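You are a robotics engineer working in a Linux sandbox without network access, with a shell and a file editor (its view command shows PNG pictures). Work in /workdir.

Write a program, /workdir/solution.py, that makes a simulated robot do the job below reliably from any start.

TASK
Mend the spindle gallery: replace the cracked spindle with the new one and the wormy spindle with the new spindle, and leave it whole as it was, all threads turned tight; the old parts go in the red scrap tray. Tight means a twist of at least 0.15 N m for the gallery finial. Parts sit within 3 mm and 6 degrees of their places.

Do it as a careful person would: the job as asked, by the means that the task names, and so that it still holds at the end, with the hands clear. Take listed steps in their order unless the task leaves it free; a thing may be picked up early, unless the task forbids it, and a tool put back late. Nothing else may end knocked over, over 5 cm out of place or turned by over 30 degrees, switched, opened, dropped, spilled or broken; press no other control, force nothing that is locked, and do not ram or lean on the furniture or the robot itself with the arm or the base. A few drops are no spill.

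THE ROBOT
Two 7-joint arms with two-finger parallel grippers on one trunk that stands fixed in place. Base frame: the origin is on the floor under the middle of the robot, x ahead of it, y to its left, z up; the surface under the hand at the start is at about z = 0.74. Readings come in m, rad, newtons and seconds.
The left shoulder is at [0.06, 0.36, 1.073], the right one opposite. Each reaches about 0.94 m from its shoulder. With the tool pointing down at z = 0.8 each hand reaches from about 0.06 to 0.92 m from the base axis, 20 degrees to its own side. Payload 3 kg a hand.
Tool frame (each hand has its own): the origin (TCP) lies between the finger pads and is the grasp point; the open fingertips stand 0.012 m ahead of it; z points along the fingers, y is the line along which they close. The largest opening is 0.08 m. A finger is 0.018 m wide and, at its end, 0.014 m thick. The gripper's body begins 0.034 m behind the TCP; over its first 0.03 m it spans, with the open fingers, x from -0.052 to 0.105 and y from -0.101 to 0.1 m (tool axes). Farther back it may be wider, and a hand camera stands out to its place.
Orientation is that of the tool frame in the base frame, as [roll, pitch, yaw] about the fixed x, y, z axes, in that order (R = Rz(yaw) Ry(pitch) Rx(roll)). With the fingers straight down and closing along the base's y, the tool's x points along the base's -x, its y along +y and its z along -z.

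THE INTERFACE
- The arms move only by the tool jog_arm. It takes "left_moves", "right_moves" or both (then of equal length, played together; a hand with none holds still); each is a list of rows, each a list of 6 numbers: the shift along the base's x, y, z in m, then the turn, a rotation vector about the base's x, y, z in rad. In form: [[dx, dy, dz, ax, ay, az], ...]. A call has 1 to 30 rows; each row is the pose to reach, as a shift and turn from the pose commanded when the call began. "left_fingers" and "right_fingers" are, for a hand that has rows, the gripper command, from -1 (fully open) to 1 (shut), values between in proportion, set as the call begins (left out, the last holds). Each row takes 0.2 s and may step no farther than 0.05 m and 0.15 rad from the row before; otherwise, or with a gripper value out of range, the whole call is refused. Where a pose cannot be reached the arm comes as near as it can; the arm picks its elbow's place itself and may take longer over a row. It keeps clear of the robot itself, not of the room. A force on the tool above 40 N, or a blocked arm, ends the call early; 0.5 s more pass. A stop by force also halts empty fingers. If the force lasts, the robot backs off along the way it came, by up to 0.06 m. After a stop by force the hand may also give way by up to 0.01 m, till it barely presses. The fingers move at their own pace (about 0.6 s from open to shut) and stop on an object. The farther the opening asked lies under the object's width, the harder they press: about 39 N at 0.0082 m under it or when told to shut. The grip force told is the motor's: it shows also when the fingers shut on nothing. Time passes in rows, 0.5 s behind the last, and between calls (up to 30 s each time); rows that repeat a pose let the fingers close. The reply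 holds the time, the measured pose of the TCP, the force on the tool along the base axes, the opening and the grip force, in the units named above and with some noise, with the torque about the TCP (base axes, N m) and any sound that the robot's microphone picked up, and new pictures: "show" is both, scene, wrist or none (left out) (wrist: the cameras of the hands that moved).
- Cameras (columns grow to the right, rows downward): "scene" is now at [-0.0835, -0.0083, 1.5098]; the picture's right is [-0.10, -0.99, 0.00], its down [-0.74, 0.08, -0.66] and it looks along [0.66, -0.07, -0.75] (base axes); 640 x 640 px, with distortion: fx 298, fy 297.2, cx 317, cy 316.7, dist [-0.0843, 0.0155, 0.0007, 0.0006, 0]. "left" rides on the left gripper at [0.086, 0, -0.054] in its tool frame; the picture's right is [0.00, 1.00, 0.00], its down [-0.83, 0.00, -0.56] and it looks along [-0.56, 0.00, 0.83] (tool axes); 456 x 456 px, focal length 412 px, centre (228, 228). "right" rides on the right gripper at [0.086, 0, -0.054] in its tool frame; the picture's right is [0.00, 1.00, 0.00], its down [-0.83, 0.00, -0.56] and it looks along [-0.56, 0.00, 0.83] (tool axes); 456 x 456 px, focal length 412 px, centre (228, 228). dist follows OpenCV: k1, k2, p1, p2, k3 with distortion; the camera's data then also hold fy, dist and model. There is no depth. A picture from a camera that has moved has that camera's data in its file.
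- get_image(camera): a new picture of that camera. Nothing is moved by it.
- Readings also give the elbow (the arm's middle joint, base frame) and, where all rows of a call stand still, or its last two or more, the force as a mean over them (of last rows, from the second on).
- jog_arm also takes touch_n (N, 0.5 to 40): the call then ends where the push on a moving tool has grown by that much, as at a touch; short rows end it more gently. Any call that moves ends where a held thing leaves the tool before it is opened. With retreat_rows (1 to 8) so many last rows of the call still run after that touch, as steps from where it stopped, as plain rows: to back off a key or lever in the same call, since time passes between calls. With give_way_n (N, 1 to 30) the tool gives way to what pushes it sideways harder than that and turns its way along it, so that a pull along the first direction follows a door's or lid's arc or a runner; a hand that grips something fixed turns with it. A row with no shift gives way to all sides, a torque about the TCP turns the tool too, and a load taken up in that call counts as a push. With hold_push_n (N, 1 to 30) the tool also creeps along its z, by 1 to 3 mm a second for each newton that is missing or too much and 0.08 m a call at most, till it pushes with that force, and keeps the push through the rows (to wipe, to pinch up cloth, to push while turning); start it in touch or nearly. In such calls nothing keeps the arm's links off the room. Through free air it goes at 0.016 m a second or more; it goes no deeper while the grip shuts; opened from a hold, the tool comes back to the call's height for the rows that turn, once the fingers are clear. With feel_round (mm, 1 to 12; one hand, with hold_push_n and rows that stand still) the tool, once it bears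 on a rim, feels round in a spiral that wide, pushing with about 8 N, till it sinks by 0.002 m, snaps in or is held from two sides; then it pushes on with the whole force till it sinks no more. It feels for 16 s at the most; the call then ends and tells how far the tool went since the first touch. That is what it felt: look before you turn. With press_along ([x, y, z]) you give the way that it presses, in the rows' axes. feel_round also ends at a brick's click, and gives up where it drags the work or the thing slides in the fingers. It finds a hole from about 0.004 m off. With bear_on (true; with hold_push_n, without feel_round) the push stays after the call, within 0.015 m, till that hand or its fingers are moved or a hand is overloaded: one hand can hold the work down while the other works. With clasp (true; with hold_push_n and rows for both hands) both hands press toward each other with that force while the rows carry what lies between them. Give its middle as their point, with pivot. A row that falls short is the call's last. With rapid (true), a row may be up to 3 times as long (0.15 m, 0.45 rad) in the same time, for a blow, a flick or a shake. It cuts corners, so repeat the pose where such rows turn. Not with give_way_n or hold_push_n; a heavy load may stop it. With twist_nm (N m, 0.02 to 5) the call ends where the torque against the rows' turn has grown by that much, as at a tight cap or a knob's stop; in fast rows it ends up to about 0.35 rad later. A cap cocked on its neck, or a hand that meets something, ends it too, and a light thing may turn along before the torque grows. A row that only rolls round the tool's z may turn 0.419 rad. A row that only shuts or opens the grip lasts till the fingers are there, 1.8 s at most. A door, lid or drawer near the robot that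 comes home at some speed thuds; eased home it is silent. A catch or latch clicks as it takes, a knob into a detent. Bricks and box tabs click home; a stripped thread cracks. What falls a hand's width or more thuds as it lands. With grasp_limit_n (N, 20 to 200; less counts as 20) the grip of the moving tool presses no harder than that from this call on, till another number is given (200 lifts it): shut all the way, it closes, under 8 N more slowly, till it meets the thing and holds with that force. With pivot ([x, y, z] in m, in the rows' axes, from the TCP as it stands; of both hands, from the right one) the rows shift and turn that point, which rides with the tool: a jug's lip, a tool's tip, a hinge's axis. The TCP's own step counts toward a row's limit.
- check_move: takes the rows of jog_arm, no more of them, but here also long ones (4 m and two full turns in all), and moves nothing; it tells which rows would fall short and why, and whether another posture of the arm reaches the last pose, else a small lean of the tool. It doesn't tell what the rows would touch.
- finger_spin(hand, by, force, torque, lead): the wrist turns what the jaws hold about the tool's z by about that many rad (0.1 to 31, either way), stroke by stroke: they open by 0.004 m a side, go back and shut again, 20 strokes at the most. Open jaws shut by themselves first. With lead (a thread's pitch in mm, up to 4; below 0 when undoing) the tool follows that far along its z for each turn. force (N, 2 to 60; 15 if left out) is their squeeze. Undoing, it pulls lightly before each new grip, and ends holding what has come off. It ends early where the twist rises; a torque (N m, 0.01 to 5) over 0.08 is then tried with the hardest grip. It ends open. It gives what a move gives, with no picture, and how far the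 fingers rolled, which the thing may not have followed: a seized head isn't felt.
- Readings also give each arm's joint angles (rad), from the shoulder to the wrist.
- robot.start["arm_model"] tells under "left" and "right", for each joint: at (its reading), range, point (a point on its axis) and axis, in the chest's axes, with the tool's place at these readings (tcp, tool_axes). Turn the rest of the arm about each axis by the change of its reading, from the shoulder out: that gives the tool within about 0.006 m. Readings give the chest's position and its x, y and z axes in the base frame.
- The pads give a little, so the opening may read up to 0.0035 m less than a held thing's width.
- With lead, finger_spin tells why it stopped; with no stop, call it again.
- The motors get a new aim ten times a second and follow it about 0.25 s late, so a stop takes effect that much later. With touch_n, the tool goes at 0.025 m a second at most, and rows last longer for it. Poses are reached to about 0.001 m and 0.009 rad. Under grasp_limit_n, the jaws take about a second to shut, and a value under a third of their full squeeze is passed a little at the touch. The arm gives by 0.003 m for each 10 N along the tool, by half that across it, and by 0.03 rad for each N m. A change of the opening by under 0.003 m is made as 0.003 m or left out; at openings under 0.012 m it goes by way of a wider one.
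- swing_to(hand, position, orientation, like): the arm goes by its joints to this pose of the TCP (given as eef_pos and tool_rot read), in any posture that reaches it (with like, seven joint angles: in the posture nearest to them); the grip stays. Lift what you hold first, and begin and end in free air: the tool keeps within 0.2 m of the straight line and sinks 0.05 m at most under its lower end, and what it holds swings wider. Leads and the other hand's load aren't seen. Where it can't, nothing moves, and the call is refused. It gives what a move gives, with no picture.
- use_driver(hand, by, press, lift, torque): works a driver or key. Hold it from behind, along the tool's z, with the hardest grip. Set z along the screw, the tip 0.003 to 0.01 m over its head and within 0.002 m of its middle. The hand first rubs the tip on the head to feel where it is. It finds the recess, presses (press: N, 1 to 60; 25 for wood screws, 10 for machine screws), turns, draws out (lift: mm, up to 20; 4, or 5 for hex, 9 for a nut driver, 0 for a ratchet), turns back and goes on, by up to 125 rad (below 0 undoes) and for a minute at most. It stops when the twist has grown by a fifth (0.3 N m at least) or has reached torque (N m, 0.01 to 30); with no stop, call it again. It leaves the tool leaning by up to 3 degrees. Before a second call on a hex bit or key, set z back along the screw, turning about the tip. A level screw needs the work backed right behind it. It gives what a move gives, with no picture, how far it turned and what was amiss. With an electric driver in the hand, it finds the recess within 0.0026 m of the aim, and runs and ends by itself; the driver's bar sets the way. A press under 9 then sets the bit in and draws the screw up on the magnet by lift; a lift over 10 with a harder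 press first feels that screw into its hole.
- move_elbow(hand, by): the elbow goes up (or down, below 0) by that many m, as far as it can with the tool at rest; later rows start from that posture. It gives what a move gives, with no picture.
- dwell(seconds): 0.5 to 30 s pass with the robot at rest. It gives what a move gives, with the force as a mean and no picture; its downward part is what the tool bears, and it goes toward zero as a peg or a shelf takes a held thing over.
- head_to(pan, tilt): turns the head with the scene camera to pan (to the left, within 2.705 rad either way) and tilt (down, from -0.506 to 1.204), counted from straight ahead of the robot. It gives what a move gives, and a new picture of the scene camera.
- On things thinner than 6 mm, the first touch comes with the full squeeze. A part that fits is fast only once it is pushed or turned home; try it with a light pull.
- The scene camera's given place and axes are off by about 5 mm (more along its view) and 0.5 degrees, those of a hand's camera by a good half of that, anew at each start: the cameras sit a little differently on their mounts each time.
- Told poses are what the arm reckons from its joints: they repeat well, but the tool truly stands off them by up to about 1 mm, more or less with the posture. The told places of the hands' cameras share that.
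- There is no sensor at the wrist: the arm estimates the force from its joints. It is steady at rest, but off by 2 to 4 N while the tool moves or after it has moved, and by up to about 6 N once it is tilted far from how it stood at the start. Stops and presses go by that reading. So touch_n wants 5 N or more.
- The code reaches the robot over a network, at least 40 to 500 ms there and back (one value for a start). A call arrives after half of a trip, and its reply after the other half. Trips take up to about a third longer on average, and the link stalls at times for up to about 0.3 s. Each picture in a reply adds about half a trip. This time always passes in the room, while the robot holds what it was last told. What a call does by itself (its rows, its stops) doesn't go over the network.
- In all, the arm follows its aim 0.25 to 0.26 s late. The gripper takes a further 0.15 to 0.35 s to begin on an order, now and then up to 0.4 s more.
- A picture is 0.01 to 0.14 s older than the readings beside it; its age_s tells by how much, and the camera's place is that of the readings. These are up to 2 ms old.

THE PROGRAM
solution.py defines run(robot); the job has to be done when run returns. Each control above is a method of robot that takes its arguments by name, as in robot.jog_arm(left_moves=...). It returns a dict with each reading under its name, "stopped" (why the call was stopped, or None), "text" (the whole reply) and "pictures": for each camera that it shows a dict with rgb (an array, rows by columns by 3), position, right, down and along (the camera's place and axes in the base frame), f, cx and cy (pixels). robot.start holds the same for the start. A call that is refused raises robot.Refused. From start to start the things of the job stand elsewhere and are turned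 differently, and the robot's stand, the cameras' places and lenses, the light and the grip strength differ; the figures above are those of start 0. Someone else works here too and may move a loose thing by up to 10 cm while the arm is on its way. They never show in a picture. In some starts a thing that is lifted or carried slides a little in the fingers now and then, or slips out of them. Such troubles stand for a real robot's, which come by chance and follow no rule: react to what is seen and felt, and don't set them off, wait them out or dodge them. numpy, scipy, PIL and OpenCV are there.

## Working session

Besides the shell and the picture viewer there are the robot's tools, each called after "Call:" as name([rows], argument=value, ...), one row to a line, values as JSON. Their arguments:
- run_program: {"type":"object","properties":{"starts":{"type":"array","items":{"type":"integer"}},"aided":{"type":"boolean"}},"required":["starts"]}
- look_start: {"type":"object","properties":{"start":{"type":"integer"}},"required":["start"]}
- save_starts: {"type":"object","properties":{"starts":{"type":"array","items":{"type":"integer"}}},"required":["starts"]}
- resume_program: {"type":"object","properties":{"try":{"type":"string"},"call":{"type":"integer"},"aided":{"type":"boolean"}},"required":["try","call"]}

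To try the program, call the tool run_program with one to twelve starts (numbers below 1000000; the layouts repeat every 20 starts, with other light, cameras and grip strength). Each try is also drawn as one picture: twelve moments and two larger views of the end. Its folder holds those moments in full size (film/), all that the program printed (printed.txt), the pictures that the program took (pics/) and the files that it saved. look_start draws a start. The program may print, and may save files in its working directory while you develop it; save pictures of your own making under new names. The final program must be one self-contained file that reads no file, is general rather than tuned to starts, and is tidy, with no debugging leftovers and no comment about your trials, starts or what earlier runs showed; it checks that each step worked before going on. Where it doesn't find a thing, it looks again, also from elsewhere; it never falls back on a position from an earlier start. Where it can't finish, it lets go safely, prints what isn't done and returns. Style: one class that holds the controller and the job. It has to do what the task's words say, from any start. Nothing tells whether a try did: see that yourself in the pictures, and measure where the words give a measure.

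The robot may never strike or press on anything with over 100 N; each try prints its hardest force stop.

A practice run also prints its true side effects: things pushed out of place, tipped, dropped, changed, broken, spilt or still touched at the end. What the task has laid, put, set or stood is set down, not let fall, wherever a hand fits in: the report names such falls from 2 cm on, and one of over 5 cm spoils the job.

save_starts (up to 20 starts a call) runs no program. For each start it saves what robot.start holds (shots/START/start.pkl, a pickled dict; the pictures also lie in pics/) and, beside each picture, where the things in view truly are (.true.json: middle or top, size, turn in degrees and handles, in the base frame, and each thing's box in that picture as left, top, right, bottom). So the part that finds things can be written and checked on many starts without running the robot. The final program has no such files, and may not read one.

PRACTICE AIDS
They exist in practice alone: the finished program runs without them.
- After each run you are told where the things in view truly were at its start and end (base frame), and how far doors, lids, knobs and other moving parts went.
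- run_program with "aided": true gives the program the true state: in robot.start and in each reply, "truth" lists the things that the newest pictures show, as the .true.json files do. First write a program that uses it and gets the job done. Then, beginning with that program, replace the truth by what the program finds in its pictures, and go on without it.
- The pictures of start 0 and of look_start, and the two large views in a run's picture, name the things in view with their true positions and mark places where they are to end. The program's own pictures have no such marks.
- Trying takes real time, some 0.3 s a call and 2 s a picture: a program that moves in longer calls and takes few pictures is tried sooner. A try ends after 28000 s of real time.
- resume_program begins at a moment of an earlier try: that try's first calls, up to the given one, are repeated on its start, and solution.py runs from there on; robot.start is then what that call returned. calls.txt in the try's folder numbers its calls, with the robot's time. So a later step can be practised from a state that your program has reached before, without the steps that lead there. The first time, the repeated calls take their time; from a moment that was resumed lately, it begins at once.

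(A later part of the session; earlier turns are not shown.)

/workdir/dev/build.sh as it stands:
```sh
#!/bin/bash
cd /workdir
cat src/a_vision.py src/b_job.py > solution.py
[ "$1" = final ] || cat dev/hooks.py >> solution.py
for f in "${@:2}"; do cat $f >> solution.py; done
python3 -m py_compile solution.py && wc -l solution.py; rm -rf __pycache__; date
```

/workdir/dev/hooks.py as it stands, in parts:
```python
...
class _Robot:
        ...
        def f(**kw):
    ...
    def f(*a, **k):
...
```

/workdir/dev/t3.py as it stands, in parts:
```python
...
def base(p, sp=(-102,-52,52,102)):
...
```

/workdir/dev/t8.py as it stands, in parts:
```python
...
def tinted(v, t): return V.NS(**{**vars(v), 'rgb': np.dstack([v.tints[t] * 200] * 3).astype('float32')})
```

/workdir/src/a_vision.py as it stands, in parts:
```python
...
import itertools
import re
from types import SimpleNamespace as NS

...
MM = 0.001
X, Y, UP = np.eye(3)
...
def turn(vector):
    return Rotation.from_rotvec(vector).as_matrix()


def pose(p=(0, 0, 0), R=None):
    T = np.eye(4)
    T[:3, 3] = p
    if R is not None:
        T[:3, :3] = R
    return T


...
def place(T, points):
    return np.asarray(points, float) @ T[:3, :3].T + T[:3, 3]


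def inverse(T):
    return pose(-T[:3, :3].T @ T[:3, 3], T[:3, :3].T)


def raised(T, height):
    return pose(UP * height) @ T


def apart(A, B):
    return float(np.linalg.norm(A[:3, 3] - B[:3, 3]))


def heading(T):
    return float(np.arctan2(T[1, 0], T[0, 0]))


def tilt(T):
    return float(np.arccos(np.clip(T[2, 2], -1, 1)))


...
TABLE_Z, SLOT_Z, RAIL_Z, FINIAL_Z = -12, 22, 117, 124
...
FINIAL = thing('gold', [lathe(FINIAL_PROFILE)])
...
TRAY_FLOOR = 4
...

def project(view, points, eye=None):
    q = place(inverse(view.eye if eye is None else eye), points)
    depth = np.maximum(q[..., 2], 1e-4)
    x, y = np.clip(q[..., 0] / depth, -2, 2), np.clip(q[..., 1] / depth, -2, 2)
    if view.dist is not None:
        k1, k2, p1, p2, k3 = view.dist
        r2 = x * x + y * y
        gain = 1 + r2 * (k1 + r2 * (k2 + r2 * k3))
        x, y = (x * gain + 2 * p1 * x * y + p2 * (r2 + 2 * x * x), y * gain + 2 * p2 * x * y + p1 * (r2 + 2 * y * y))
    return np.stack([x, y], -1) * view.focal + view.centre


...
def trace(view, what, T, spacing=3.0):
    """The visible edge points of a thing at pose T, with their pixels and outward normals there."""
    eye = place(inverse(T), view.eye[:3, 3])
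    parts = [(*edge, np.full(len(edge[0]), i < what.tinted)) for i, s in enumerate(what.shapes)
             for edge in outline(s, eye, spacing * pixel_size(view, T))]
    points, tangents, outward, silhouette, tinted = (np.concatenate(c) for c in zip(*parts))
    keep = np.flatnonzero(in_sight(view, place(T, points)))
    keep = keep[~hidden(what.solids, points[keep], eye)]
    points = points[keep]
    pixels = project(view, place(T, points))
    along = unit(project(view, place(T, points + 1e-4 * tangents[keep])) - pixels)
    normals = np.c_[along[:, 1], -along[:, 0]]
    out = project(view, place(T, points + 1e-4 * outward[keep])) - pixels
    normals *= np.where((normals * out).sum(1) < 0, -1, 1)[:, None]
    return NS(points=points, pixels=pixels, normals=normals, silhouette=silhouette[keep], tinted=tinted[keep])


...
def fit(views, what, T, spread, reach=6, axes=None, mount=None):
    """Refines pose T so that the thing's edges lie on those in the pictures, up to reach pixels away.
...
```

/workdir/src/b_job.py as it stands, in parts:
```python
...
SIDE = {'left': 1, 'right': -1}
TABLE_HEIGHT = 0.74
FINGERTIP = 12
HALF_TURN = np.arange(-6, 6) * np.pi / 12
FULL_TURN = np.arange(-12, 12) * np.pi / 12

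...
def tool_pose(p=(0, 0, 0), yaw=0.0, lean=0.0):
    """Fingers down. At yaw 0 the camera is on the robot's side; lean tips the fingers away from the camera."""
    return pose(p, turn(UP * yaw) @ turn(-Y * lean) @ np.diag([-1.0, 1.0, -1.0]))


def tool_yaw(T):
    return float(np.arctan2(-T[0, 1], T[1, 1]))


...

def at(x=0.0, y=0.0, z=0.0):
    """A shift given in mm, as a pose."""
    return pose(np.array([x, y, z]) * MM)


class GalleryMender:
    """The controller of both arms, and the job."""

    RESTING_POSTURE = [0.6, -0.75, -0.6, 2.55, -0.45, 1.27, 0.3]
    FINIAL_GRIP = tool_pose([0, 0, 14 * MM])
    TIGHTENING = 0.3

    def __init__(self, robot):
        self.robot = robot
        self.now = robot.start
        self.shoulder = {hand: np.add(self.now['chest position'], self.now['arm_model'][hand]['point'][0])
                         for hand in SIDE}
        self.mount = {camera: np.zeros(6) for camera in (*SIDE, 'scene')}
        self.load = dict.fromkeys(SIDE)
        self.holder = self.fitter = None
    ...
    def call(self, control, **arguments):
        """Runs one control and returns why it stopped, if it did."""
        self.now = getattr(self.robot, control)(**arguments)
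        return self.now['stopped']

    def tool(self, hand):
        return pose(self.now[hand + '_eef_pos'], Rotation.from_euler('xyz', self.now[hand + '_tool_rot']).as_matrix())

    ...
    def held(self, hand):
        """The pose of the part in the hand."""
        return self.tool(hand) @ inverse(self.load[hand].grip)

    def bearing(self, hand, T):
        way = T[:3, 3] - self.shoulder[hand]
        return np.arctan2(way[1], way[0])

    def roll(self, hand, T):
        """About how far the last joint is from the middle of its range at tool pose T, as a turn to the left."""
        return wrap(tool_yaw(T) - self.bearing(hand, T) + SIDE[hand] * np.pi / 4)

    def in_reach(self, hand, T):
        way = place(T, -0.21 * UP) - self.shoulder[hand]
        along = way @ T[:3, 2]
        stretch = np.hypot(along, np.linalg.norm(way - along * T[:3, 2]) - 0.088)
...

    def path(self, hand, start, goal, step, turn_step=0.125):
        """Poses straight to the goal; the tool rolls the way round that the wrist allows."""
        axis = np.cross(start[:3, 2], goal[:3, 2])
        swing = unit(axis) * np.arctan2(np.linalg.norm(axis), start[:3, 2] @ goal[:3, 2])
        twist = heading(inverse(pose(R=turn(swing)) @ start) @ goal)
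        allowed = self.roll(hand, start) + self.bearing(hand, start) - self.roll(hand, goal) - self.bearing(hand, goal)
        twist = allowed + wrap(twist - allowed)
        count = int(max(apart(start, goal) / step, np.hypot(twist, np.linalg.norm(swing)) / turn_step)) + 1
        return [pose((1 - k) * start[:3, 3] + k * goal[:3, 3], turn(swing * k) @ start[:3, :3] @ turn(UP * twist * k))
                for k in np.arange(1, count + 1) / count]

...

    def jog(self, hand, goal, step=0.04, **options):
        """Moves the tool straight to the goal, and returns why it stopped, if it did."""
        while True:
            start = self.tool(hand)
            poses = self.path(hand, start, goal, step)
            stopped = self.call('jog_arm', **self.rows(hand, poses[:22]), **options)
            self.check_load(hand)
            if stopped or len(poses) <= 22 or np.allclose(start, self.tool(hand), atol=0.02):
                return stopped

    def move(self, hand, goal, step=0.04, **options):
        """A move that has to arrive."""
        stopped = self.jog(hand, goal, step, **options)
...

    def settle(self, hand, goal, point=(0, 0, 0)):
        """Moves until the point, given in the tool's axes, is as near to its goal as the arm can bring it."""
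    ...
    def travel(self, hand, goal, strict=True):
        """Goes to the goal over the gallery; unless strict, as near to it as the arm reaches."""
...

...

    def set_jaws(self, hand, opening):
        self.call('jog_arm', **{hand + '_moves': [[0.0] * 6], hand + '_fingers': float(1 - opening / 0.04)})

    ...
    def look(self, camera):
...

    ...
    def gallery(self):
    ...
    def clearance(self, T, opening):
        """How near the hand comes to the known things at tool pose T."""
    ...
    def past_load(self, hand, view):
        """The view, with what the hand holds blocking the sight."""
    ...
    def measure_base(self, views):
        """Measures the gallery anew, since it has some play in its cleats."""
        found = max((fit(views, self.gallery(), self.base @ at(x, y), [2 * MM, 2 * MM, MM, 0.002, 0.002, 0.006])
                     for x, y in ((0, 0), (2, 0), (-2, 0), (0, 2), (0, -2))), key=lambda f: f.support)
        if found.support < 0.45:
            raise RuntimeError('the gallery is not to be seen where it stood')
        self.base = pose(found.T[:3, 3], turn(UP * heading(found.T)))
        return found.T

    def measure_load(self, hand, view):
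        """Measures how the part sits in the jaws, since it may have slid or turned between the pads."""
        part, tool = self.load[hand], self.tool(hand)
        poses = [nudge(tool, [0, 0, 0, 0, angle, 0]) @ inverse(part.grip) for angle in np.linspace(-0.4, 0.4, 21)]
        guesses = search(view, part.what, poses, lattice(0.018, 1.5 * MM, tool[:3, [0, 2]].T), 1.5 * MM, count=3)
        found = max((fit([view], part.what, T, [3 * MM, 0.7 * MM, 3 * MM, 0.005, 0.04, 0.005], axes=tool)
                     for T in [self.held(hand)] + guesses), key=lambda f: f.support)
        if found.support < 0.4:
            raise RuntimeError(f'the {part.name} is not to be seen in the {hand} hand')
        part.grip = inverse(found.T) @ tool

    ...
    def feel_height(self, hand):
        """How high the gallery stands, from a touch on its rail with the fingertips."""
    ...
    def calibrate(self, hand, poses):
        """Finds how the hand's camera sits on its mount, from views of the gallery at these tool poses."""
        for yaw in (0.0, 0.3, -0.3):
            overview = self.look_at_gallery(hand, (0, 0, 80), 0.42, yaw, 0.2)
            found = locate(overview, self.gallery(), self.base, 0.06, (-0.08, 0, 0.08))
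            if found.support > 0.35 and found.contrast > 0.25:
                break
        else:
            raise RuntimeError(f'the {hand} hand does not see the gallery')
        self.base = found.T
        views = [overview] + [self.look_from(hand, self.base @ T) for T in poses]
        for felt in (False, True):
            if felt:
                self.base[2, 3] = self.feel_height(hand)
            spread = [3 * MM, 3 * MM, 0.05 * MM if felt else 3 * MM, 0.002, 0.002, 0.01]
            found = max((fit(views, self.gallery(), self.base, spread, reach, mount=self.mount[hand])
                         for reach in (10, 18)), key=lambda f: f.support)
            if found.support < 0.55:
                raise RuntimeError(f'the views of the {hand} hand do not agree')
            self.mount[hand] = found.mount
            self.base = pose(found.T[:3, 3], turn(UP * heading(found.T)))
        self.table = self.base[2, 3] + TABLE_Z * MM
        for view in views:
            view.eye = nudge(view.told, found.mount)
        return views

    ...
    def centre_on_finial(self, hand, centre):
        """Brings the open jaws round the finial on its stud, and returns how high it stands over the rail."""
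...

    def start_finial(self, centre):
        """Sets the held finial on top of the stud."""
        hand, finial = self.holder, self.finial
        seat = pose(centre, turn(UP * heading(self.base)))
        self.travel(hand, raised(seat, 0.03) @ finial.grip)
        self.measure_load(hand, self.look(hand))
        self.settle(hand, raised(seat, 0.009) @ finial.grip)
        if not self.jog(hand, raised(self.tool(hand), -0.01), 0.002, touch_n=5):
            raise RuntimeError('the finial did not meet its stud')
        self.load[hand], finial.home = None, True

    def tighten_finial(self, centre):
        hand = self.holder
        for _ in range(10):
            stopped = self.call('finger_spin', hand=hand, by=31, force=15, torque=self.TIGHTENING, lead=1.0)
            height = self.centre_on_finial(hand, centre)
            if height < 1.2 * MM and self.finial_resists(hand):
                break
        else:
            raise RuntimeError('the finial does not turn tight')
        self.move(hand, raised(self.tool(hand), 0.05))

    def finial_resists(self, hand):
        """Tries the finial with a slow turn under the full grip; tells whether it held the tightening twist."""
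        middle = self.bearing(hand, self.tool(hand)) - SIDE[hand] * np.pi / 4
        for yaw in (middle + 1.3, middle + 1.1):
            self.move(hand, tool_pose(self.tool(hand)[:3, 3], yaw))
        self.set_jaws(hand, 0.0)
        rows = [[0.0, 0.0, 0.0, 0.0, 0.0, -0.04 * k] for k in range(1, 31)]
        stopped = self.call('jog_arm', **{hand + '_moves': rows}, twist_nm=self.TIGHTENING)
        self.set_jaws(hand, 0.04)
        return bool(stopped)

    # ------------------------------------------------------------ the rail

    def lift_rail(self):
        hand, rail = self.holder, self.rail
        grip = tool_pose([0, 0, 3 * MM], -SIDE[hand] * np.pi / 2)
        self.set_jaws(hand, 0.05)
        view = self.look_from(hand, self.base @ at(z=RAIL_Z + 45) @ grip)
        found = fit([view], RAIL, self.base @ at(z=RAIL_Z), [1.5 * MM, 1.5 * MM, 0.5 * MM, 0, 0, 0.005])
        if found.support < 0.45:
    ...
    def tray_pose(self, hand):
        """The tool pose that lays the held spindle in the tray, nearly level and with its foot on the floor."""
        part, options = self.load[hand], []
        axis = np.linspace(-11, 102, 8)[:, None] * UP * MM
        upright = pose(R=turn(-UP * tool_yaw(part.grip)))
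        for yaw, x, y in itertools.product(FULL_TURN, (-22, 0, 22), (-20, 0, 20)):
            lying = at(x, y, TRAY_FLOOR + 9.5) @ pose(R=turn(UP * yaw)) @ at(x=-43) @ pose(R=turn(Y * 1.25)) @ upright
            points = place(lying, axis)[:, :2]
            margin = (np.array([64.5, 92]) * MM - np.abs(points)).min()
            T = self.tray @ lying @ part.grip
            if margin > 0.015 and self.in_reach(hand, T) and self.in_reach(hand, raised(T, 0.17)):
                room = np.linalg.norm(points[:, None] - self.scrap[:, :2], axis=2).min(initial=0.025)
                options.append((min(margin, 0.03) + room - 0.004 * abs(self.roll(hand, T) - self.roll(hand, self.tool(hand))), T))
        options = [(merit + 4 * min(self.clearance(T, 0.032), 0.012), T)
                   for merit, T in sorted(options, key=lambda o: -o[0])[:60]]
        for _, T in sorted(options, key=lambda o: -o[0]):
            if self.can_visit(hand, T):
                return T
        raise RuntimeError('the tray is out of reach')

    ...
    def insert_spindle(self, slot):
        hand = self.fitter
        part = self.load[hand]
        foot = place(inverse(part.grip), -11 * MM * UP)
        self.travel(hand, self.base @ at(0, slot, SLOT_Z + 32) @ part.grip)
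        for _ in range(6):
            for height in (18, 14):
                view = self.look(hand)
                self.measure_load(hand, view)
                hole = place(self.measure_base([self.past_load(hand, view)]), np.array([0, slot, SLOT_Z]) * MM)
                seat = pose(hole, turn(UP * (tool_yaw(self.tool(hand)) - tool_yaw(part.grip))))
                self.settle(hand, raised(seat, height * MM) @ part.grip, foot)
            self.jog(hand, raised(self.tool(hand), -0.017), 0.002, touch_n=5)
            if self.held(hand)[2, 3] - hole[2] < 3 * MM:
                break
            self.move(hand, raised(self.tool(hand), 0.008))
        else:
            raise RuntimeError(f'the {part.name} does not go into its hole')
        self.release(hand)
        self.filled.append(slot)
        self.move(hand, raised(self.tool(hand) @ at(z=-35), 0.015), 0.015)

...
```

```bash
cd /workdir && python3 - <<'EOF'
v = open('src/a_vision.py').read()
v = v.replace('''def project(view, points, eye=None):''', '''def tinted(view, tint):
    """The view with one of its colour maps in place of the picture, which leaves few edges to mistake."""
    return NS(**{**vars(view), 'rgb': np.dstack([view.tints[tint] * 200] * 3).astype(np.float32)})


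def project(view, points, eye=None):''').replace("import re\n", "")
v = v.replace("points, tangents, outward, silhouette, tinted = (", "points, tangents, outward, silhouette, coloured = (").replace("tinted=tinted[keep])", "tinted=coloured[keep])")
open('src/a_vision.py', 'w').write(v)
s = open('src/b_job.py').read()
def swap(a, b, new):
    global s
    i = s.index(a); j = s.index(b, i) if b else len(s)
    s = s[:i] + new + s[j:]
swap("        for felt in (False, True):", "        self.table = self.base[2, 3]", '''        rough = fit([tinted(view, 'teal') for view in views], self.gallery(), self.base,
                    [8 * MM, 8 * MM, 3 * MM, 0.002, 0.002, 0.02], 30, mount=self.mount[hand])
        self.base = upright(rough.T)
        self.base[2, 3] = self.feel_height(hand)
        found = max((fit(views, self.gallery(), self.base, [3 * MM, 3 * MM, 0.05 * MM, 0.002, 0.002, 0.01], reach,
                         mount=rough.mount) for reach in (8, 14)), key=lambda f: f.support)
        if found.support < 0.6:
            raise RuntimeError(f'the views of the {hand} hand do not agree')
        self.mount[hand], self.base = found.mount, upright(found.T)
''')
s = s.replace("self.base = pose(found.T[:3, 3], turn(UP * heading(found.T)))", "self.base = upright(found.T)")
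s = s.replace('''def at(x=0.0''', '''def upright(T):
    return pose(T[:3, 3], turn(UP * heading(T)))


def at(x=0.0''')
swap("        found = max((fit([view], part.what, T, [3 * MM, 0.7", "        part.grip = inverse(found.T) @ tool", '''        for guesses in ([self.held(hand), *guesses], None):
            guesses = guesses or [pose(tool[:3, 0] * x * MM) @ found.T for x in range(-8, 9, 2)]
            found = max((fit([view], part.what, T, [3 * MM, 0.7 * MM, 3 * MM, 0.005, 0.04, 0.005], axes=tool)
                         for T in guesses), key=lambda f: f.support * f.contrast)
        if found.support * found.contrast < 0.2:
            raise RuntimeError(f'the {part.name} is not to be seen in the {hand} hand')
''')
swap("    def start_finial", "    # ------------------------------------------------------------ the rail", '''    def start_finial(self, centre):
        """Sets the held finial on top of its stud. The touch tells how far it has slid down, the picture the rest."""
        hand, finial = self.holder, self.finial
        top = pose(centre + STUD_LENGTH * MM * UP, self.base[:3, :3])
        self.travel(hand, raised(top, 0.025) @ finial.grip)
        for _ in range(4):
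            self.settle(hand, raised(top, 0.008) @ finial.grip)
            self.jog(hand, raised(self.tool(hand), -0.014), 0.0015, touch_n=5)
            resting = raised(self.held(hand), top[2, 3] - self.held(hand)[2, 3])
            found = fit([tinted(self.look(hand), 'gold')], FINIAL, resting, [4 * MM, 0.3 * MM, 0.1 * MM, 0, 0.05, 0],
                        24, axes=self.tool(hand))
            finial.grip = inverse(found.T) @ self.tool(hand)
            if self.now['stopped'] and apart(found.T, top) < 2 * MM and tilt(found.T) < 0.08:
                self.load[hand], finial.home = None, True
                return
            self.move(hand, raised(self.tool(hand), 0.008))
        raise RuntimeError('the finial does not come to sit on its stud')

    def tighten_finial(self, centre):
        hand = self.holder
        for _ in range(8):
            self.call('finger_spin', hand=hand, by=31, force=15, torque=0.3, lead=1.0)
            if self.centre_on_finial(hand, centre) < 1.6 * MM:
                break
        else:
            raise RuntimeError('the finial does not run down its thread')
        for _ in range(6):
            if self.turn_finial_hard(hand):
                self.move(hand, raised(self.tool(hand), 0.05))
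                return
            self.centre_on_finial(hand, centre)
        raise RuntimeError('the finial does not turn tight')

    def turn_finial_hard(self, hand):
        """One stroke with a firm grip, whose slipping limits the twist. Tells whether the finial was tight already."""
        middle = self.bearing(hand, self.tool(hand)) - SIDE[hand] * np.pi / 4
        centre = self.tool(hand)[:3, 3]
        for yaw in (middle + 1.9, middle + 1.7):
            self.move(hand, tool_pose(centre, yaw))
        self.set_jaws(hand, 0.0, grasp_limit_n=32)
        resisted = self.jog(hand, tool_pose(centre, middle + 1.4), twist_nm=self.TIGHT_TWIST, turn_step=0.03)
        self.jog(hand, tool_pose(centre, middle + (1.0 if resisted else -1.7)))
        self.set_jaws(hand, 0.04)
        return bool(resisted)

''')
s = s.replace("    TIGHTENING = 0.3\n", "    TIGHT_TWIST = 0.25\n")
s = s.replace("""    def jog(self, hand, goal, step=0.04, **options):""", """    def jog(self, hand, goal, step=0.04, turn_step=0.125, **options):""").replace("poses = self.path(hand, start, goal, step)\n", "poses = self.path(hand, start, goal, step, turn_step)\n").replace("def path(self, hand, start, goal, step, turn_step=0.125):", "def path(self, hand, start, goal, step, turn_step):")
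s = s.replace("""    def set_jaws(self, hand, opening):
        self.call('jog_arm', **{hand + '_moves': [[0.0] * 6], hand + '_fingers': float(1 - opening / 0.04)})""", """    def set_jaws(self, hand, opening, **options):
        self.call('jog_arm', **{hand + '_moves': [[0.0] * 6], hand + '_fingers': float(1 - opening / 0.04)}, **options)""")
s = s.replace("FINGERTIP = 12\n", "FINGERTIP = 12\nSTUD_LENGTH = 6\n")
swap("        for yaw, x, y in itertools.product(FULL_TURN, (-22", "        for _, T in sorted(options", '''        for yaw, x, y in itertools.product(FULL_TURN, (-26, -13, 0, 13, 26), (-40, -20, 0, 20, 40)):
            lying = at(x, y, TRAY_FLOOR + 9.5) @ pose(R=turn(UP * yaw)) @ at(x=-43) @ pose(R=turn(Y * 1.25)) @ level
            points = place(lying, axis)[:, :2]
            margin = (np.array([64.5, 92]) * MM - np.abs(points)).min()
            T = self.tray @ lying @ part.grip
            if margin > 0.015 and self.in_reach(hand, T) and self.in_reach(hand, raised(T, 0.17)):
                room = np.linalg.norm(points[:, None] - taken[:, :2], axis=2).min(initial=0.024)
                rolled = abs(self.roll(hand, T) - self.roll(hand, self.tool(hand)))
                options.append((min(margin, 0.025) + 2 * room - 0.004 * rolled, T))
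        options = [(merit + 5 * min(self.clearance(T, 0.032), 0.008), T)
                   for merit, T in sorted(options, key=lambda o: -o[0])[:120]]
''')
s = s.replace("        upright = pose(R=turn(-UP * tool_yaw(part.grip)))\n", "        level = pose(R=turn(-UP * tool_yaw(part.grip)))\n        taken = self.scrap if len(self.scrap) else np.zeros((1, 3))\n")
swap("        for _ in range(6):\n            for height in (18, 14):", "            self.jog(hand, raised(self.tool(hand), -0.017)", '''        for x, y in self.NUDGES:
            for height in (18, 14):
                view = self.look(hand)
                self.measure_load(hand, view)
                hole = place(self.measure_base([self.past_load(hand, view)]), np.array([x, slot + y, SLOT_Z]) * MM)
                seat = pose(hole, turn(UP * (tool_yaw(self.tool(hand)) - tool_yaw(part.grip))))
                self.settle(hand, raised(seat, height * MM) @ part.grip, foot)
''')
s = s.replace("    TIGHT_TWIST = 0.25\n", "    TIGHT_TWIST = 0.25\n    NUDGES = ((0, 0), (0, 0), (1.3, 0), (-1.3, 0), (0, 1.3), (0, -1.3), (2.5, 0), (-2.5, 0))\n")
open('src/b_job.py', 'w').write(s)
EOF
dev/build.sh dev
```

```text
1211 solution.py
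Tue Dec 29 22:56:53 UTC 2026
```

Call:
run_program(starts=[41,43,46,47,49,50,51,53,54,55,56,57], aided=true)

```text
start 41: the program ran to its end; ended at 401 s after 114 calls; force stops 0; side effects: gallery rail is still touched; picture: runs/017_start41/film.png
truly, at the start (base frame, m): spindle middle [0.515, 0.135, 0.808], turned -90.0 degrees; spindle middle [0.67, -0.003, 0.818], turned -90.0 degrees; spindle middle [0.515, 0.075, 0.808], turned -90.0 degrees; spindle middle [0.67, -0.157, 0.818], turned -90.0 degrees; top rail middle [0.67, -0.055, 0.869], turned -90.0 degrees; gallery finial middle [0.67, -0.055, 0.891], turned -90.0 degrees; cracked spindle middle [0.67, 0.047, 0.818], turned -90.0 degrees; wormy spindle middle [0.67, -0.107, 0.818], turned -90.0 degrees; scrap tray top [0.512, -0.159, 0.744], turned -85.0 degrees; red scrap tray middle [0.512, -0.159, 0.757], turned -85.0 degrees; red tape gun middle [0.614, 0.384, 0.769], turned 10.0 degrees; gallery base middle [0.67, -0.055, 0.817], turned -90.0 degrees; spindle gallery leaflet middle [0.867, -0.08, 0.873], turned -102.0 degrees
truly, at the end (base frame, m): spindle middle [0.515, 0.135, 0.808], turned -90.0 degrees; spindle middle [0.67, -0.003, 0.818], turned -90.0 degrees; spindle middle [0.515, 0.075, 0.808], turned -90.0 degrees; spindle middle [0.67, -0.157, 0.818], turned -90.0 degrees; top rail middle [0.672, -0.605, 0.918], turned -90.0 degrees; gallery finial middle [0.531, -0.016, 0.755], turned 11.0 degrees; cracked spindle middle [0.598, 0.049, 0.763], turned -88.0 degrees; wormy spindle middle [0.67, -0.107, 0.818], turned -90.0 degrees; scrap tray top [0.512, -0.159, 0.744], turned -85.0 degrees; gallery base middle [0.67, -0.055, 0.817], turned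 -90.0 degrees; spindle gallery leaflet middle [0.867, -0.08, 0.873], turned -102.0 degrees; red scrap tray middle [0.512, -0.159, 0.757], turned -85.0 degrees; red tape gun middle [0.614, 0.384, 0.769], turned 10.0 degrees
truly, parts that move: brown carton right bottom flap turns from 90 (shut) to 0 (open) degrees: -0 at the start, -0 to -0 on the way, -0 at the end; brown carton back bottom flap turns from 90 (shut) to 0 (open) degrees: 0 at the start, 0 to 0 on the way, 0 at the end; brown carton back wall turns from 90 (shut) to 0 (open) degrees: 178 at the start, 178 to 178 on the way, 178 at the end
Setback: the cracked spindle slipped out of the left hand; trying again.
FAILED LookupError('the cracked spindle is lost')

start 43: the program ran to its end; ended at 762 s after 310 calls; force stops 0; side effects: none; picture: runs/017_start43/film.png
truly, at the start (base frame, m): spindle middle [0.515, 0.135, 0.808], turned -90.0 degrees; spindle middle [0.67, -0.003, 0.818], turned -90.0 degrees; spindle middle [0.515, 0.075, 0.808], turned -90.0 degrees; spindle middle [0.67, -0.157, 0.818], turned -90.0 degrees; top rail middle [0.67, -0.055, 0.869], turned -90.0 degrees; gallery finial middle [0.67, -0.055, 0.891], turned -90.0 degrees; cracked spindle middle [0.67, 0.047, 0.818], turned -90.0 degrees; wormy spindle middle [0.67, -0.107, 0.818], turned -90.0 degrees; scrap tray top [0.494, -0.081, 0.744], turned -78.0 degrees; red tape gun middle [0.614, 0.384, 0.769], turned 10.0 degrees; red scrap tray middle [0.494, -0.081, 0.757], turned -78.0 degrees; gallery base middle [0.67, -0.055, 0.817], turned -90.0 degrees
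truly, at the end (base frame, m): spindle middle [0.677, 0.046, 0.821], turned -92.0 degrees; spindle middle [0.677, -0.004, 0.82], turned -91.0 degrees; spindle middle [0.677, -0.108, 0.82], turned -91.0 degrees; spindle middle [0.677, -0.158, 0.82], turned -89.0 degrees; top rail middle [0.683, -0.057, 0.871], turned -90.0 degrees; gallery finial middle [0.685, -0.056, 0.893], turned 131.0 degrees; cracked spindle middle [0.473, -0.092, 0.754], turned -152.0 degrees; wormy spindle middle [0.522, -0.079, 0.754], turned -168.0 degrees; scrap tray top [0.494, -0.081, 0.744], turned -78.0 degrees; gallery base middle [0.677, -0.056, 0.82], turned -90.0 degrees; spindle gallery leaflet middle [0.863, -0.002, 0.873], turned -97.0 degrees; red scrap tray middle [0.494, -0.081, 0.757], turned -78.0 degrees; red tape gun middle [0.614, 0.384, 0.769], turned 10.0 degrees; brown carton back bottom flap middle [0.489, 0.635, 0.751], turned to 0.0 degrees (shut 90.0, open 0.0); brown carton back wall middle [0.58, 0.635, 0.751], turned to 178.0 degrees (shut 90.0, open 0.0)
truly, parts that move: brown carton right bottom flap turns from 90 (shut) to 0 (open) degrees: -0 at the start, -0 to -0 on the way, -0 at the end; brown carton back bottom flap turns from 90 (shut) to 0 (open) degrees: 0 at the start, 0 to 0 on the way, 0 at the end; brown carton back wall turns from 90 (shut) to 0 (open) degrees: 178 at the start, 178 to 178 on the way, 178 at the end
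FAILED RuntimeError('the finial is not to be seen on its stud')

start 46: the program ran to its end; ended at 858 s after 313 calls; force stops 0; side effects: none; picture: runs/017_start46/film.png
truly, at the start (base frame, m): spindle middle [0.515, 0.185, 0.808], turned -90.0 degrees; spindle middle [0.67, 0.047, 0.818], turned -90.0 degrees; spindle middle [0.515, 0.125, 0.808], turned -90.0 degrees; spindle middle [0.67, -0.107, 0.818], turned -90.0 degrees; top rail middle [0.67, -0.005, 0.869], turned -90.0 degrees; gallery finial middle [0.67, -0.005, 0.891], turned -90.0 degrees; cracked spindle middle [0.67, 0.097, 0.818], turned -90.0 degrees; wormy spindle middle [0.67, -0.057, 0.818], turned -90.0 degrees; scrap tray top [0.512, -0.167, 0.744], turned -85.0 degrees; red scrap tray middle [0.512, -0.167, 0.757], turned -85.0 degrees; red tape gun middle [0.614, 0.434, 0.769], turned 10.0 degrees; gallery base middle [0.67, -0.005, 0.817], turned -90.0 degrees; spindle gallery leaflet middle [0.85, 0.028, 0.873], turned -89.0 degrees
truly, at the end (base frame, m): spindle middle [0.67, -0.057, 0.818], turned -90.0 degrees; spindle middle [0.671, 0.047, 0.818], turned -90.0 degrees; spindle middle [0.67, 0.097, 0.818], turned -90.0 degrees; spindle middle [0.669, -0.107, 0.818], turned -90.0 degrees; top rail middle [0.67, -0.004, 0.869], turned -90.0 degrees; gallery finial middle [0.67, -0.005, 0.891], turned 70.0 degrees; cracked spindle middle [0.501, -0.142, 0.754], turned -26.0 degrees; wormy spindle middle [0.559, -0.176, 0.754], turned -165.0 degrees; scrap tray top [0.512, -0.167, 0.744], turned -85.0 degrees; red tape gun middle [0.614, 0.434, 0.769], turned 10.0 degrees; red scrap tray middle [0.512, -0.167, 0.757], turned -85.0 degrees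; brown carton right bottom flap middle [0.492, 0.655, 0.745], turned to -0.0 degrees (shut 90.0, open 0.0)
truly, parts that move: brown carton right bottom flap turns from 90 (shut) to 0 (open) degrees: -0 at the start, -0 to -0 on the way, -0 at the end; brown carton back bottom flap turns from 90 (shut) to 0 (open) degrees: 0 at the start, 0 to 0 on the way, 0 at the end

start 47: the program ran to its end; ended at 398 s after 110 calls; force stops 0; side effects: none; picture: runs/017_start47/film.png
truly, at the start (base frame, m): spindle middle [0.515, 0.135, 0.808], turned -90.0 degrees; spindle middle [0.67, -0.003, 0.818], turned -90.0 degrees; spindle middle [0.515, 0.075, 0.808], turned -90.0 degrees; spindle middle [0.67, -0.157, 0.818], turned -90.0 degrees; top rail middle [0.67, -0.055, 0.869], turned -90.0 degrees; gallery finial middle [0.67, -0.055, 0.891], turned -90.0 degrees; cracked spindle middle [0.67, 0.047, 0.818], turned -90.0 degrees; wormy spindle middle [0.67, -0.107, 0.818], turned -90.0 degrees; scrap tray top [0.506, -0.134, 0.744], turned -103.0 degrees; red scrap tray middle [0.506, -0.134, 0.757], turned -103.0 degrees; red tape gun middle [0.614, 0.384, 0.769], turned 10.0 degrees; gallery base middle [0.67, -0.055, 0.817], turned -90.0 degrees
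truly, at the end (base frame, m): spindle middle [0.515, 0.135, 0.808], turned -90.0 degrees; spindle middle [0.67, -0.003, 0.818], turned -90.0 degrees; spindle middle [0.515, 0.075, 0.808], turned -90.0 degrees; spindle middle [0.67, -0.157, 0.818], turned -90.0 degrees; top rail middle [0.665, -0.624, 0.747], turned -91.0 degrees; gallery finial middle [0.439, 0.025, 0.755], turned 46.0 degrees; cracked spindle middle [0.669, 0.047, 0.818], turned -90.0 degrees; wormy spindle middle [0.67, -0.107, 0.818], turned -90.0 degrees; scrap tray top [0.506, -0.134, 0.744], turned -103.0 degrees; red tape gun middle [0.614, 0.384, 0.769], turned 10.0 degrees; brown carton right bottom flap middle [0.492, 0.605, 0.745], turned to -0.0 degrees (shut 90.0, open 0.0); brown carton back bottom flap middle [0.488, 0.635, 0.751], turned to 0.0 degrees (shut 90.0, open 0.0); brown carton right wall middle [0.58, 0.605, 0.745], turned to 2.0 degrees (shut 90.0, open 0.0); brown carton back wall middle [0.58, 0.635, 0.751], turned to 178.0 degrees (shut 90.0, open 0.0)
truly, parts that move: brown carton right bottom flap turns from 90 (shut) to 0 (open) degrees: -0 at the start, -0 to -0 on the way, -0 at the end; brown carton back bottom flap turns from 90 (shut) to 0 (open) degrees: 0 at the start, 0 to 0 on the way, 0 at the end; brown carton right wall turns from 90 (shut) to 0 (open) degrees: 2 at the start, 2 to 2 on the way, 2 at the end; brown carton back wall turns from 90 (shut) to 0 (open) degrees: 178 at the start, 178 to 178 on the way, 178 at the end
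FAILED RuntimeError('the right hand met something (stopped in row 14 (right hand): the held thing left the tool; the commanded pose is now the measured one)')

start 49: the program ran to its end; ended at 873 s after 349 calls; force stops 0; side effects: none; picture: runs/017_start49/film.png
truly, at the start (base frame, m): spindle middle [0.565, 0.135, 0.808], turned -90.0 degrees; spindle middle [0.72, -0.003, 0.818], turned -90.0 degrees; spindle middle [0.565, 0.075, 0.808], turned -90.0 degrees; spindle middle [0.72, -0.157, 0.818], turned -90.0 degrees; top rail middle [0.72, -0.055, 0.869], turned -90.0 degrees; gallery finial middle [0.72, -0.055, 0.891], turned -90.0 degrees; cracked spindle middle [0.72, 0.047, 0.818], turned -90.0 degrees; wormy spindle middle [0.72, -0.107, 0.818], turned -90.0 degrees; scrap tray top [0.579, -0.225, 0.744], turned -79.0 degrees; red scrap tray middle [0.579, -0.225, 0.757], turned -79.0 degrees; red tape gun middle [0.664, 0.384, 0.769], turned 10.0 degrees; gallery base middle [0.72, -0.055, 0.817], turned -90.0 degrees
truly, at the end (base frame, m): spindle middle [0.72, 0.046, 0.818], turned -90.0 degrees; spindle middle [0.72, -0.004, 0.818], turned -90.0 degrees; spindle middle [0.72, -0.108, 0.818], turned -100.0 degrees; spindle middle [0.719, -0.158, 0.818], turned -90.0 degrees; top rail middle [0.721, -0.055, 0.869], turned -90.0 degrees; gallery finial middle [0.72, -0.056, 0.891], turned -99.0 degrees; cracked spindle middle [0.599, -0.214, 0.754], turned 27.0 degrees; wormy spindle middle [0.568, -0.219, 0.754], turned 27.0 degrees; scrap tray top [0.579, -0.225, 0.744], turned -79.0 degrees; brown carton right bottom flap middle [0.543, 0.605, 0.745], turned to -0.0 degrees (shut 90.0, open 0.0);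 red tape gun middle [0.664, 0.384, 0.769], turned 10.0 degrees; red scrap tray middle [0.579, -0.225, 0.757], turned -79.0 degrees; brown carton back bottom flap middle [0.539, 0.635, 0.751], turned to 0.0 degrees (shut 90.0, open 0.0)
truly, parts that move: brown carton right bottom flap turns from 90 (shut) to 0 (open) degrees: -0 at the start, -0 to -0 on the way, -0 at the end; brown carton back bottom flap turns from 90 (shut) to 0 (open) degrees: 0 at the start, 0 to 0 on the way, 0 at the end
Setback: the rail does not go down over its pins; trying again.

start 50: the program ran to its end; ended at 802 s after 302 calls; force stops 0; side effects: none; picture: runs/017_start50/film.png
truly, at the start (base frame, m): spindle middle [0.465, 0.185, 0.808], turned -90.0 degrees; spindle middle [0.62, 0.047, 0.818], turned -90.0 degrees; spindle middle [0.465, 0.125, 0.808], turned -90.0 degrees; spindle middle [0.62, -0.107, 0.818], turned -90.0 degrees; top rail middle [0.62, -0.005, 0.869], turned -90.0 degrees; gallery finial middle [0.62, -0.005, 0.891], turned -90.0 degrees; cracked spindle middle [0.62, 0.097, 0.818], turned -90.0 degrees; wormy spindle middle [0.62, -0.057, 0.818], turned -90.0 degrees; scrap tray top [0.456, -0.154, 0.744], turned -75.0 degrees; red tape gun middle [0.564, 0.434, 0.769], turned 10.0 degrees; red scrap tray middle [0.456, -0.154, 0.757], turned -75.0 degrees; gallery base middle [0.62, -0.005, 0.817], turned -90.0 degrees
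truly, at the end (base frame, m): spindle middle [0.62, 0.097, 0.818], turned -108.0 degrees; spindle middle [0.621, 0.047, 0.818], turned -93.0 degrees; spindle middle [0.62, -0.057, 0.818], turned -78.0 degrees; spindle middle [0.62, -0.107, 0.818], turned -92.0 degrees; top rail middle [0.62, -0.005, 0.869], turned -90.0 degrees; gallery finial middle [0.62, -0.006, 0.891], turned 139.0 degrees; cracked spindle middle [0.499, -0.182, 0.754], turned -12.0 degrees; wormy spindle middle [0.455, -0.158, 0.754], turned 179.0 degrees; scrap tray top [0.456, -0.154, 0.744], turned -75.0 degrees; red tape gun middle [0.564, 0.434, 0.769], turned 10.0 degrees; red scrap tray middle [0.456, -0.154, 0.757], turned -75.0 degrees; brown carton back bottom flap middle [0.439, 0.685, 0.751], turned to 0.0 degrees (shut 90.0, open 0.0)
truly, parts that move: brown carton right bottom flap turns from 90 (shut) to 0 (open) degrees: -0 at the start, -0 to -0 on the way, -0 at the end; brown carton back bottom flap turns from 90 (shut) to 0 (open) degrees: 0 at the start, 0 to 0 on the way, 0 at the end

start 51: the program ran to its end; ended at 490 s after 181 calls; force stops 0; side effects: gallery rail is still touched; picture: runs/017_start51/film.png
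truly, at the start (base frame, m): spindle middle [0.515, 0.135, 0.808], turned -90.0 degrees; spindle middle [0.67, -0.003, 0.818], turned -90.0 degrees; spindle middle [0.515, 0.075, 0.808], turned -90.0 degrees; spindle middle [0.67, -0.157, 0.818], turned -90.0 degrees; top rail middle [0.67, -0.055, 0.869], turned -90.0 degrees; gallery finial middle [0.67, -0.055, 0.891], turned -90.0 degrees; cracked spindle middle [0.67, 0.047, 0.818], turned -90.0 degrees; wormy spindle middle [0.67, -0.107, 0.818], turned -90.0 degrees; scrap tray top [0.503, -0.184, 0.744], turned -83.0 degrees; red tape gun middle [0.614, 0.384, 0.769], turned 10.0 degrees; red scrap tray middle [0.503, -0.184, 0.757], turned -83.0 degrees; spindle gallery leaflet middle [0.903, 0.021, 0.873], turned -102.0 degrees; gallery base middle [0.67, -0.055, 0.817], turned -90.0 degrees
truly, at the end (base frame, m): spindle middle [0.515, 0.135, 0.808], turned -90.0 degrees; spindle middle [0.671, -0.004, 0.818], turned -90.0 degrees; spindle middle [0.671, 0.046, 0.818], turned -85.0 degrees; spindle middle [0.675, -0.16, 0.818], turned -91.0 degrees; top rail middle [0.671, -0.604, 0.92], turned -90.0 degrees; gallery finial middle [0.532, -0.034, 0.755], turned 167.0 degrees; cracked spindle middle [0.526, -0.176, 0.754], turned 22.0 degrees; wormy spindle middle [0.621, -0.134, 0.767], turned -72.0 degrees; scrap tray top [0.503, -0.184, 0.744], turned -83.0 degrees; gallery base middle [0.67, -0.056, 0.817], turned -90.0 degrees; spindle gallery leaflet middle [0.903, 0.021, 0.873], turned -102.0 degrees; red scrap tray middle [0.503, -0.184, 0.757], turned -83.0 degrees
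truly, parts that move: brown carton right bottom flap turns from 90 (shut) to 0 (open) degrees: -0 at the start, -0 to -0 on the way, -0 at the end; brown carton back bottom flap turns from 90 (shut) to 0 (open) degrees: 0 at the start, 0 to 0 on the way, 0 at the end; brown carton back wall turns from 90 (shut) to 0 (open) degrees: 178 at the start, 178 to 178 on the way, 178 at the end
Setback: the wormy spindle slipped out of the left hand; trying again.
FAILED LookupError('the wormy spindle is lost')

start 53: the program ran to its end; ended at 361 s after 99 calls; force stops 0; side effects: none; picture: runs/017_start53/film.png
truly, at the start (base frame, m): spindle middle [0.465, 0.185, 0.808], turned -90.0 degrees; spindle middle [0.62, 0.047, 0.818], turned -90.0 degrees; spindle middle [0.465, 0.125, 0.808], turned -90.0 degrees; spindle middle [0.62, -0.107, 0.818], turned -90.0 degrees; top rail middle [0.62, -0.005, 0.869], turned -90.0 degrees; gallery finial middle [0.62, -0.005, 0.891], turned -90.0 degrees; cracked spindle middle [0.62, 0.097, 0.818], turned -90.0 degrees; wormy spindle middle [0.62, -0.057, 0.818], turned -90.0 degrees; scrap tray top [0.467, -0.104, 0.744], turned -95.0 degrees; red scrap tray middle [0.467, -0.104, 0.757], turned -95.0 degrees; gallery base middle [0.62, -0.005, 0.817], turned -90.0 degrees; red tape gun middle [0.564, 0.434, 0.769], turned 10.0 degrees
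truly, at the end (base frame, m): spindle middle [0.465, 0.185, 0.808], turned -90.0 degrees; spindle middle [0.619, 0.047, 0.818], turned -90.0 degrees; spindle middle [0.465, 0.125, 0.808], turned -90.0 degrees; spindle middle [0.62, -0.107, 0.818], turned -90.0 degrees; top rail middle [0.619, -0.092, 0.886], turned -90.0 degrees; gallery finial middle [0.479, 0.035, 0.755], turned 169.0 degrees; cracked spindle middle [0.62, 0.097, 0.818], turned -90.0 degrees; wormy spindle middle [0.619, -0.057, 0.818], turned -90.0 degrees; scrap tray top [0.467, -0.104, 0.744], turned -95.0 degrees; gallery base middle [0.619, -0.005, 0.817], turned -90.0 degrees; red scrap tray middle [0.467, -0.104, 0.757], turned -95.0 degrees; red tape gun middle [0.564, 0.434, 0.769], turned 10.0 degrees; spindle gallery leaflet middle [0.897, 0.066, 0.873], turned -92.0 degrees; brown carton right bottom flap middle [0.442, 0.655, 0.745], turned to -0.0 degrees (shut 90.0, open 0.0); brown carton back bottom flap middle [0.438, 0.685, 0.751], turned to 0.0 degrees (shut 90.0, open 0.0); brown carton right wall middle [0.53, 0.655, 0.745], turned to 2.0 degrees (shut 90.0, open 0.0)
truly, parts that move: brown carton right bottom flap turns from 90 (shut) to 0 (open) degrees: -0 at the start, -0 to -0 on the way, -0 at the end; brown carton back bottom flap turns from 90 (shut) to 0 (open) degrees: 0 at the start, 0 to 0 on the way, 0 at the end; brown carton right wall turns from 90 (shut) to 0 (open) degrees: 2 at the start, 2 to 2 on the way, 2 at the end
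FAILED RuntimeError('the top rail slipped out of the right hand')

start 54: the program ran to its end; ended at 815 s after 307 calls; force stops 0; side effects: none; picture: runs/017_start54/film.png
truly, at the start (base frame, m): spindle middle [0.515, 0.235, 0.808], turned -90.0 degrees; spindle middle [0.67, 0.097, 0.818], turned -90.0 degrees; spindle middle [0.515, 0.175, 0.808], turned -90.0 degrees; spindle middle [0.67, -0.057, 0.818], turned -90.0 degrees; top rail middle [0.67, 0.045, 0.869], turned -90.0 degrees; gallery finial middle [0.67, 0.045, 0.891], turned -90.0 degrees; cracked spindle middle [0.67, 0.147, 0.818], turned -90.0 degrees; wormy spindle middle [0.67, -0.007, 0.818], turned -90.0 degrees; scrap tray top [0.497, -0.13, 0.744], turned -86.0 degrees; red scrap tray middle [0.497, -0.13, 0.757], turned -86.0 degrees; gallery base middle [0.67, 0.045, 0.817], turned -90.0 degrees; red tape gun middle [0.614, 0.484, 0.769], turned 10.0 degrees; spindle gallery leaflet middle [0.902, 0.027, 0.873], turned -70.0 degrees
truly, at the end (base frame, m): spindle middle [0.67, -0.007, 0.818], turned -94.0 degrees; spindle middle [0.67, 0.097, 0.818], turned -92.0 degrees; spindle middle [0.67, 0.147, 0.818], turned -91.0 degrees; spindle middle [0.669, -0.057, 0.818], turned -91.0 degrees; top rail middle [0.67, 0.045, 0.869], turned -90.0 degrees; gallery finial middle [0.67, 0.045, 0.891], turned -104.0 degrees; cracked spindle middle [0.523, -0.134, 0.754], turned 168.0 degrees; wormy spindle middle [0.491, -0.108, 0.754], turned -27.0 degrees; scrap tray top [0.497, -0.129, 0.744], turned -86.0 degrees; red tape gun middle [0.614, 0.484, 0.769], turned 10.0 degrees

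start 55: the program ran to its end; ended at 790 s after 341 calls; force stops 0; side effects: none; picture: runs/017_start55/film.png
truly, at the start (base frame, m): spindle middle [0.565, 0.135, 0.808], turned -90.0 degrees; spindle middle [0.72, -0.003, 0.818], turned -90.0 degrees; spindle middle [0.565, 0.075, 0.808], turned -90.0 degrees; spindle middle [0.72, -0.157, 0.818], turned -90.0 degrees; top rail middle [0.72, -0.055, 0.869], turned -90.0 degrees; gallery finial middle [0.72, -0.055, 0.891], turned -90.0 degrees; cracked spindle middle [0.72, 0.047, 0.818], turned -90.0 degrees; wormy spindle middle [0.72, -0.107, 0.818], turned -90.0 degrees; scrap tray top [0.558, -0.238, 0.744], turned -90.0 degrees; red scrap tray middle [0.558, -0.238, 0.757], turned -90.0 degrees; red tape gun middle [0.664, 0.384, 0.769], turned 10.0 degrees; gallery base middle [0.72, -0.055, 0.817], turned -90.0 degrees
truly, at the end (base frame, m): spindle middle [0.72, 0.047, 0.818], turned -90.0 degrees; spindle middle [0.72, -0.003, 0.818], turned -90.0 degrees; spindle middle [0.719, -0.106, 0.818], turned -90.0 degrees; spindle middle [0.719, -0.157, 0.818], turned -90.0 degrees; top rail middle [0.719, -0.055, 0.869], turned -90.0 degrees; gallery finial middle [0.72, -0.055, 0.891], turned -90.0 degrees; cracked spindle middle [0.568, -0.213, 0.754], turned 28.0 degrees; wormy spindle middle [0.52, -0.237, 0.754], turned 155.0 degrees; scrap tray top [0.558, -0.238, 0.744], turned -90.0 degrees; red scrap tray middle [0.558, -0.238, 0.757], turned -90.0 degrees; brown carton right bottom flap middle [0.543, 0.605, 0.745], turned to -0.0 degrees (shut 90.0, open 0.0); red tape gun middle [0.664, 0.384, 0.769], turned 10.0 degrees; brown carton back bottom flap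 middle [0.539, 0.635, 0.751], turned to 0.0 degrees (shut 90.0, open 0.0)
truly, parts that move: brown carton right bottom flap turns from 90 (shut) to 0 (open) degrees: -0 at the start, -0 to -0 on the way, -0 at the end; brown carton back bottom flap turns from 90 (shut) to 0 (open) degrees: 0 at the start, 0 to 0 on the way, 0 at the end

start 56: the program ran to its end; ended at 773 s after 317 calls; force stops 0; side effects: none; picture: runs/017_start56/film.png
truly, at the start (base frame, m): spindle middle [0.515, 0.135, 0.808], turned -90.0 degrees; spindle middle [0.67, -0.003, 0.818], turned -90.0 degrees; spindle middle [0.515, 0.075, 0.808], turned -90.0 degrees; spindle middle [0.67, -0.157, 0.818], turned -90.0 degrees; top rail middle [0.67, -0.055, 0.869], turned -90.0 degrees; gallery finial middle [0.67, -0.055, 0.891], turned -90.0 degrees; cracked spindle middle [0.67, 0.047, 0.818], turned -90.0 degrees; wormy spindle middle [0.67, -0.107, 0.818], turned -90.0 degrees; scrap tray top [0.51, -0.176, 0.744], turned -90.0 degrees; red scrap tray middle [0.51, -0.176, 0.757], turned -90.0 degrees; gallery base middle [0.67, -0.055, 0.817], turned -90.0 degrees; red tape gun middle [0.614, 0.384, 0.769], turned 10.0 degrees
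truly, at the end (base frame, m): spindle middle [0.671, 0.047, 0.818], turned -106.0 degrees; spindle middle [0.671, -0.003, 0.818], turned -87.0 degrees; spindle middle [0.671, -0.107, 0.818], turned -73.0 degrees; spindle middle [0.671, -0.156, 0.818], turned -89.0 degrees; top rail middle [0.67, -0.055, 0.869], turned -90.0 degrees; gallery finial middle [0.671, -0.055, 0.891], turned 118.0 degrees; cracked spindle middle [0.501, -0.151, 0.754], turned -31.0 degrees; wormy spindle middle [0.522, -0.179, 0.754], turned 150.0 degrees; scrap tray top [0.51, -0.176, 0.744], turned -90.0 degrees; red tape gun middle [0.614, 0.384, 0.769], turned 10.0 degrees; brown carton right bottom flap middle [0.492, 0.605, 0.745], turned to -0.0 degrees (shut 90.0, open 0.0); brown carton back bottom flap middle [0.488, 0.635, 0.751], turned to 0.0 degrees (shut 90.0, open 0.0); red scrap tray middle [0.51, -0.176, 0.757], turned -90.0 degrees; brown carton back wall middle [0.58, 0.635, 0.751], turned to 178.0 degrees (shut 90.0, open 0.0)
truly, parts that move: brown carton right bottom flap turns from 90 (shut) to 0 (open) degrees: -0 at the start, -0 to -0 on the way, -0 at the end; brown carton back bottom flap turns from 90 (shut) to 0 (open) degrees: 0 at the start, 0 to 0 on the way, 0 at the end; brown carton back wall turns from 90 (shut) to 0 (open) degrees: 178 at the start, 178 to 178 on the way, 178 at the end

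start 57: the program ran to its end; ended at 810 s after 315 calls; force stops 0; side effects: none; picture: runs/017_start57/film.png
truly, at the start (base frame, m): spindle middle [0.515, 0.235, 0.808], turned -90.0 degrees; spindle middle [0.67, 0.097, 0.818], turned -90.0 degrees; spindle middle [0.515, 0.175, 0.808], turned -90.0 degrees; spindle middle [0.67, -0.057, 0.818], turned -90.0 degrees; top rail middle [0.67, 0.045, 0.869], turned -90.0 degrees; gallery finial middle [0.67, 0.045, 0.891], turned -90.0 degrees; cracked spindle middle [0.67, 0.147, 0.818], turned -90.0 degrees; wormy spindle middle [0.67, -0.007, 0.818], turned -90.0 degrees; scrap tray top [0.503, -0.034, 0.744], turned -84.0 degrees; red scrap tray middle [0.503, -0.034, 0.757], turned -84.0 degrees; gallery base middle [0.67, 0.045, 0.817], turned -90.0 degrees; red tape gun middle [0.614, 0.484, 0.769], turned 10.0 degrees
truly, at the end (base frame, m): spindle middle [0.669, -0.005, 0.818], turned -90.0 degrees; spindle middle [0.67, 0.098, 0.818], turned -90.0 degrees; spindle middle [0.669, 0.149, 0.818], turned -91.0 degrees; spindle middle [0.669, -0.056, 0.818], turned -90.0 degrees; top rail middle [0.67, 0.046, 0.869], turned -90.0 degrees; gallery finial middle [0.67, 0.046, 0.891], turned -122.0 degrees; cracked spindle middle [0.481, -0.043, 0.754], turned -159.0 degrees; wormy spindle middle [0.52, -0.035, 0.754], turned -159.0 degrees; scrap tray top [0.503, -0.034, 0.744], turned -84.0 degrees; red tape gun middle [0.614, 0.484, 0.769], turned 10.0 degrees
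```

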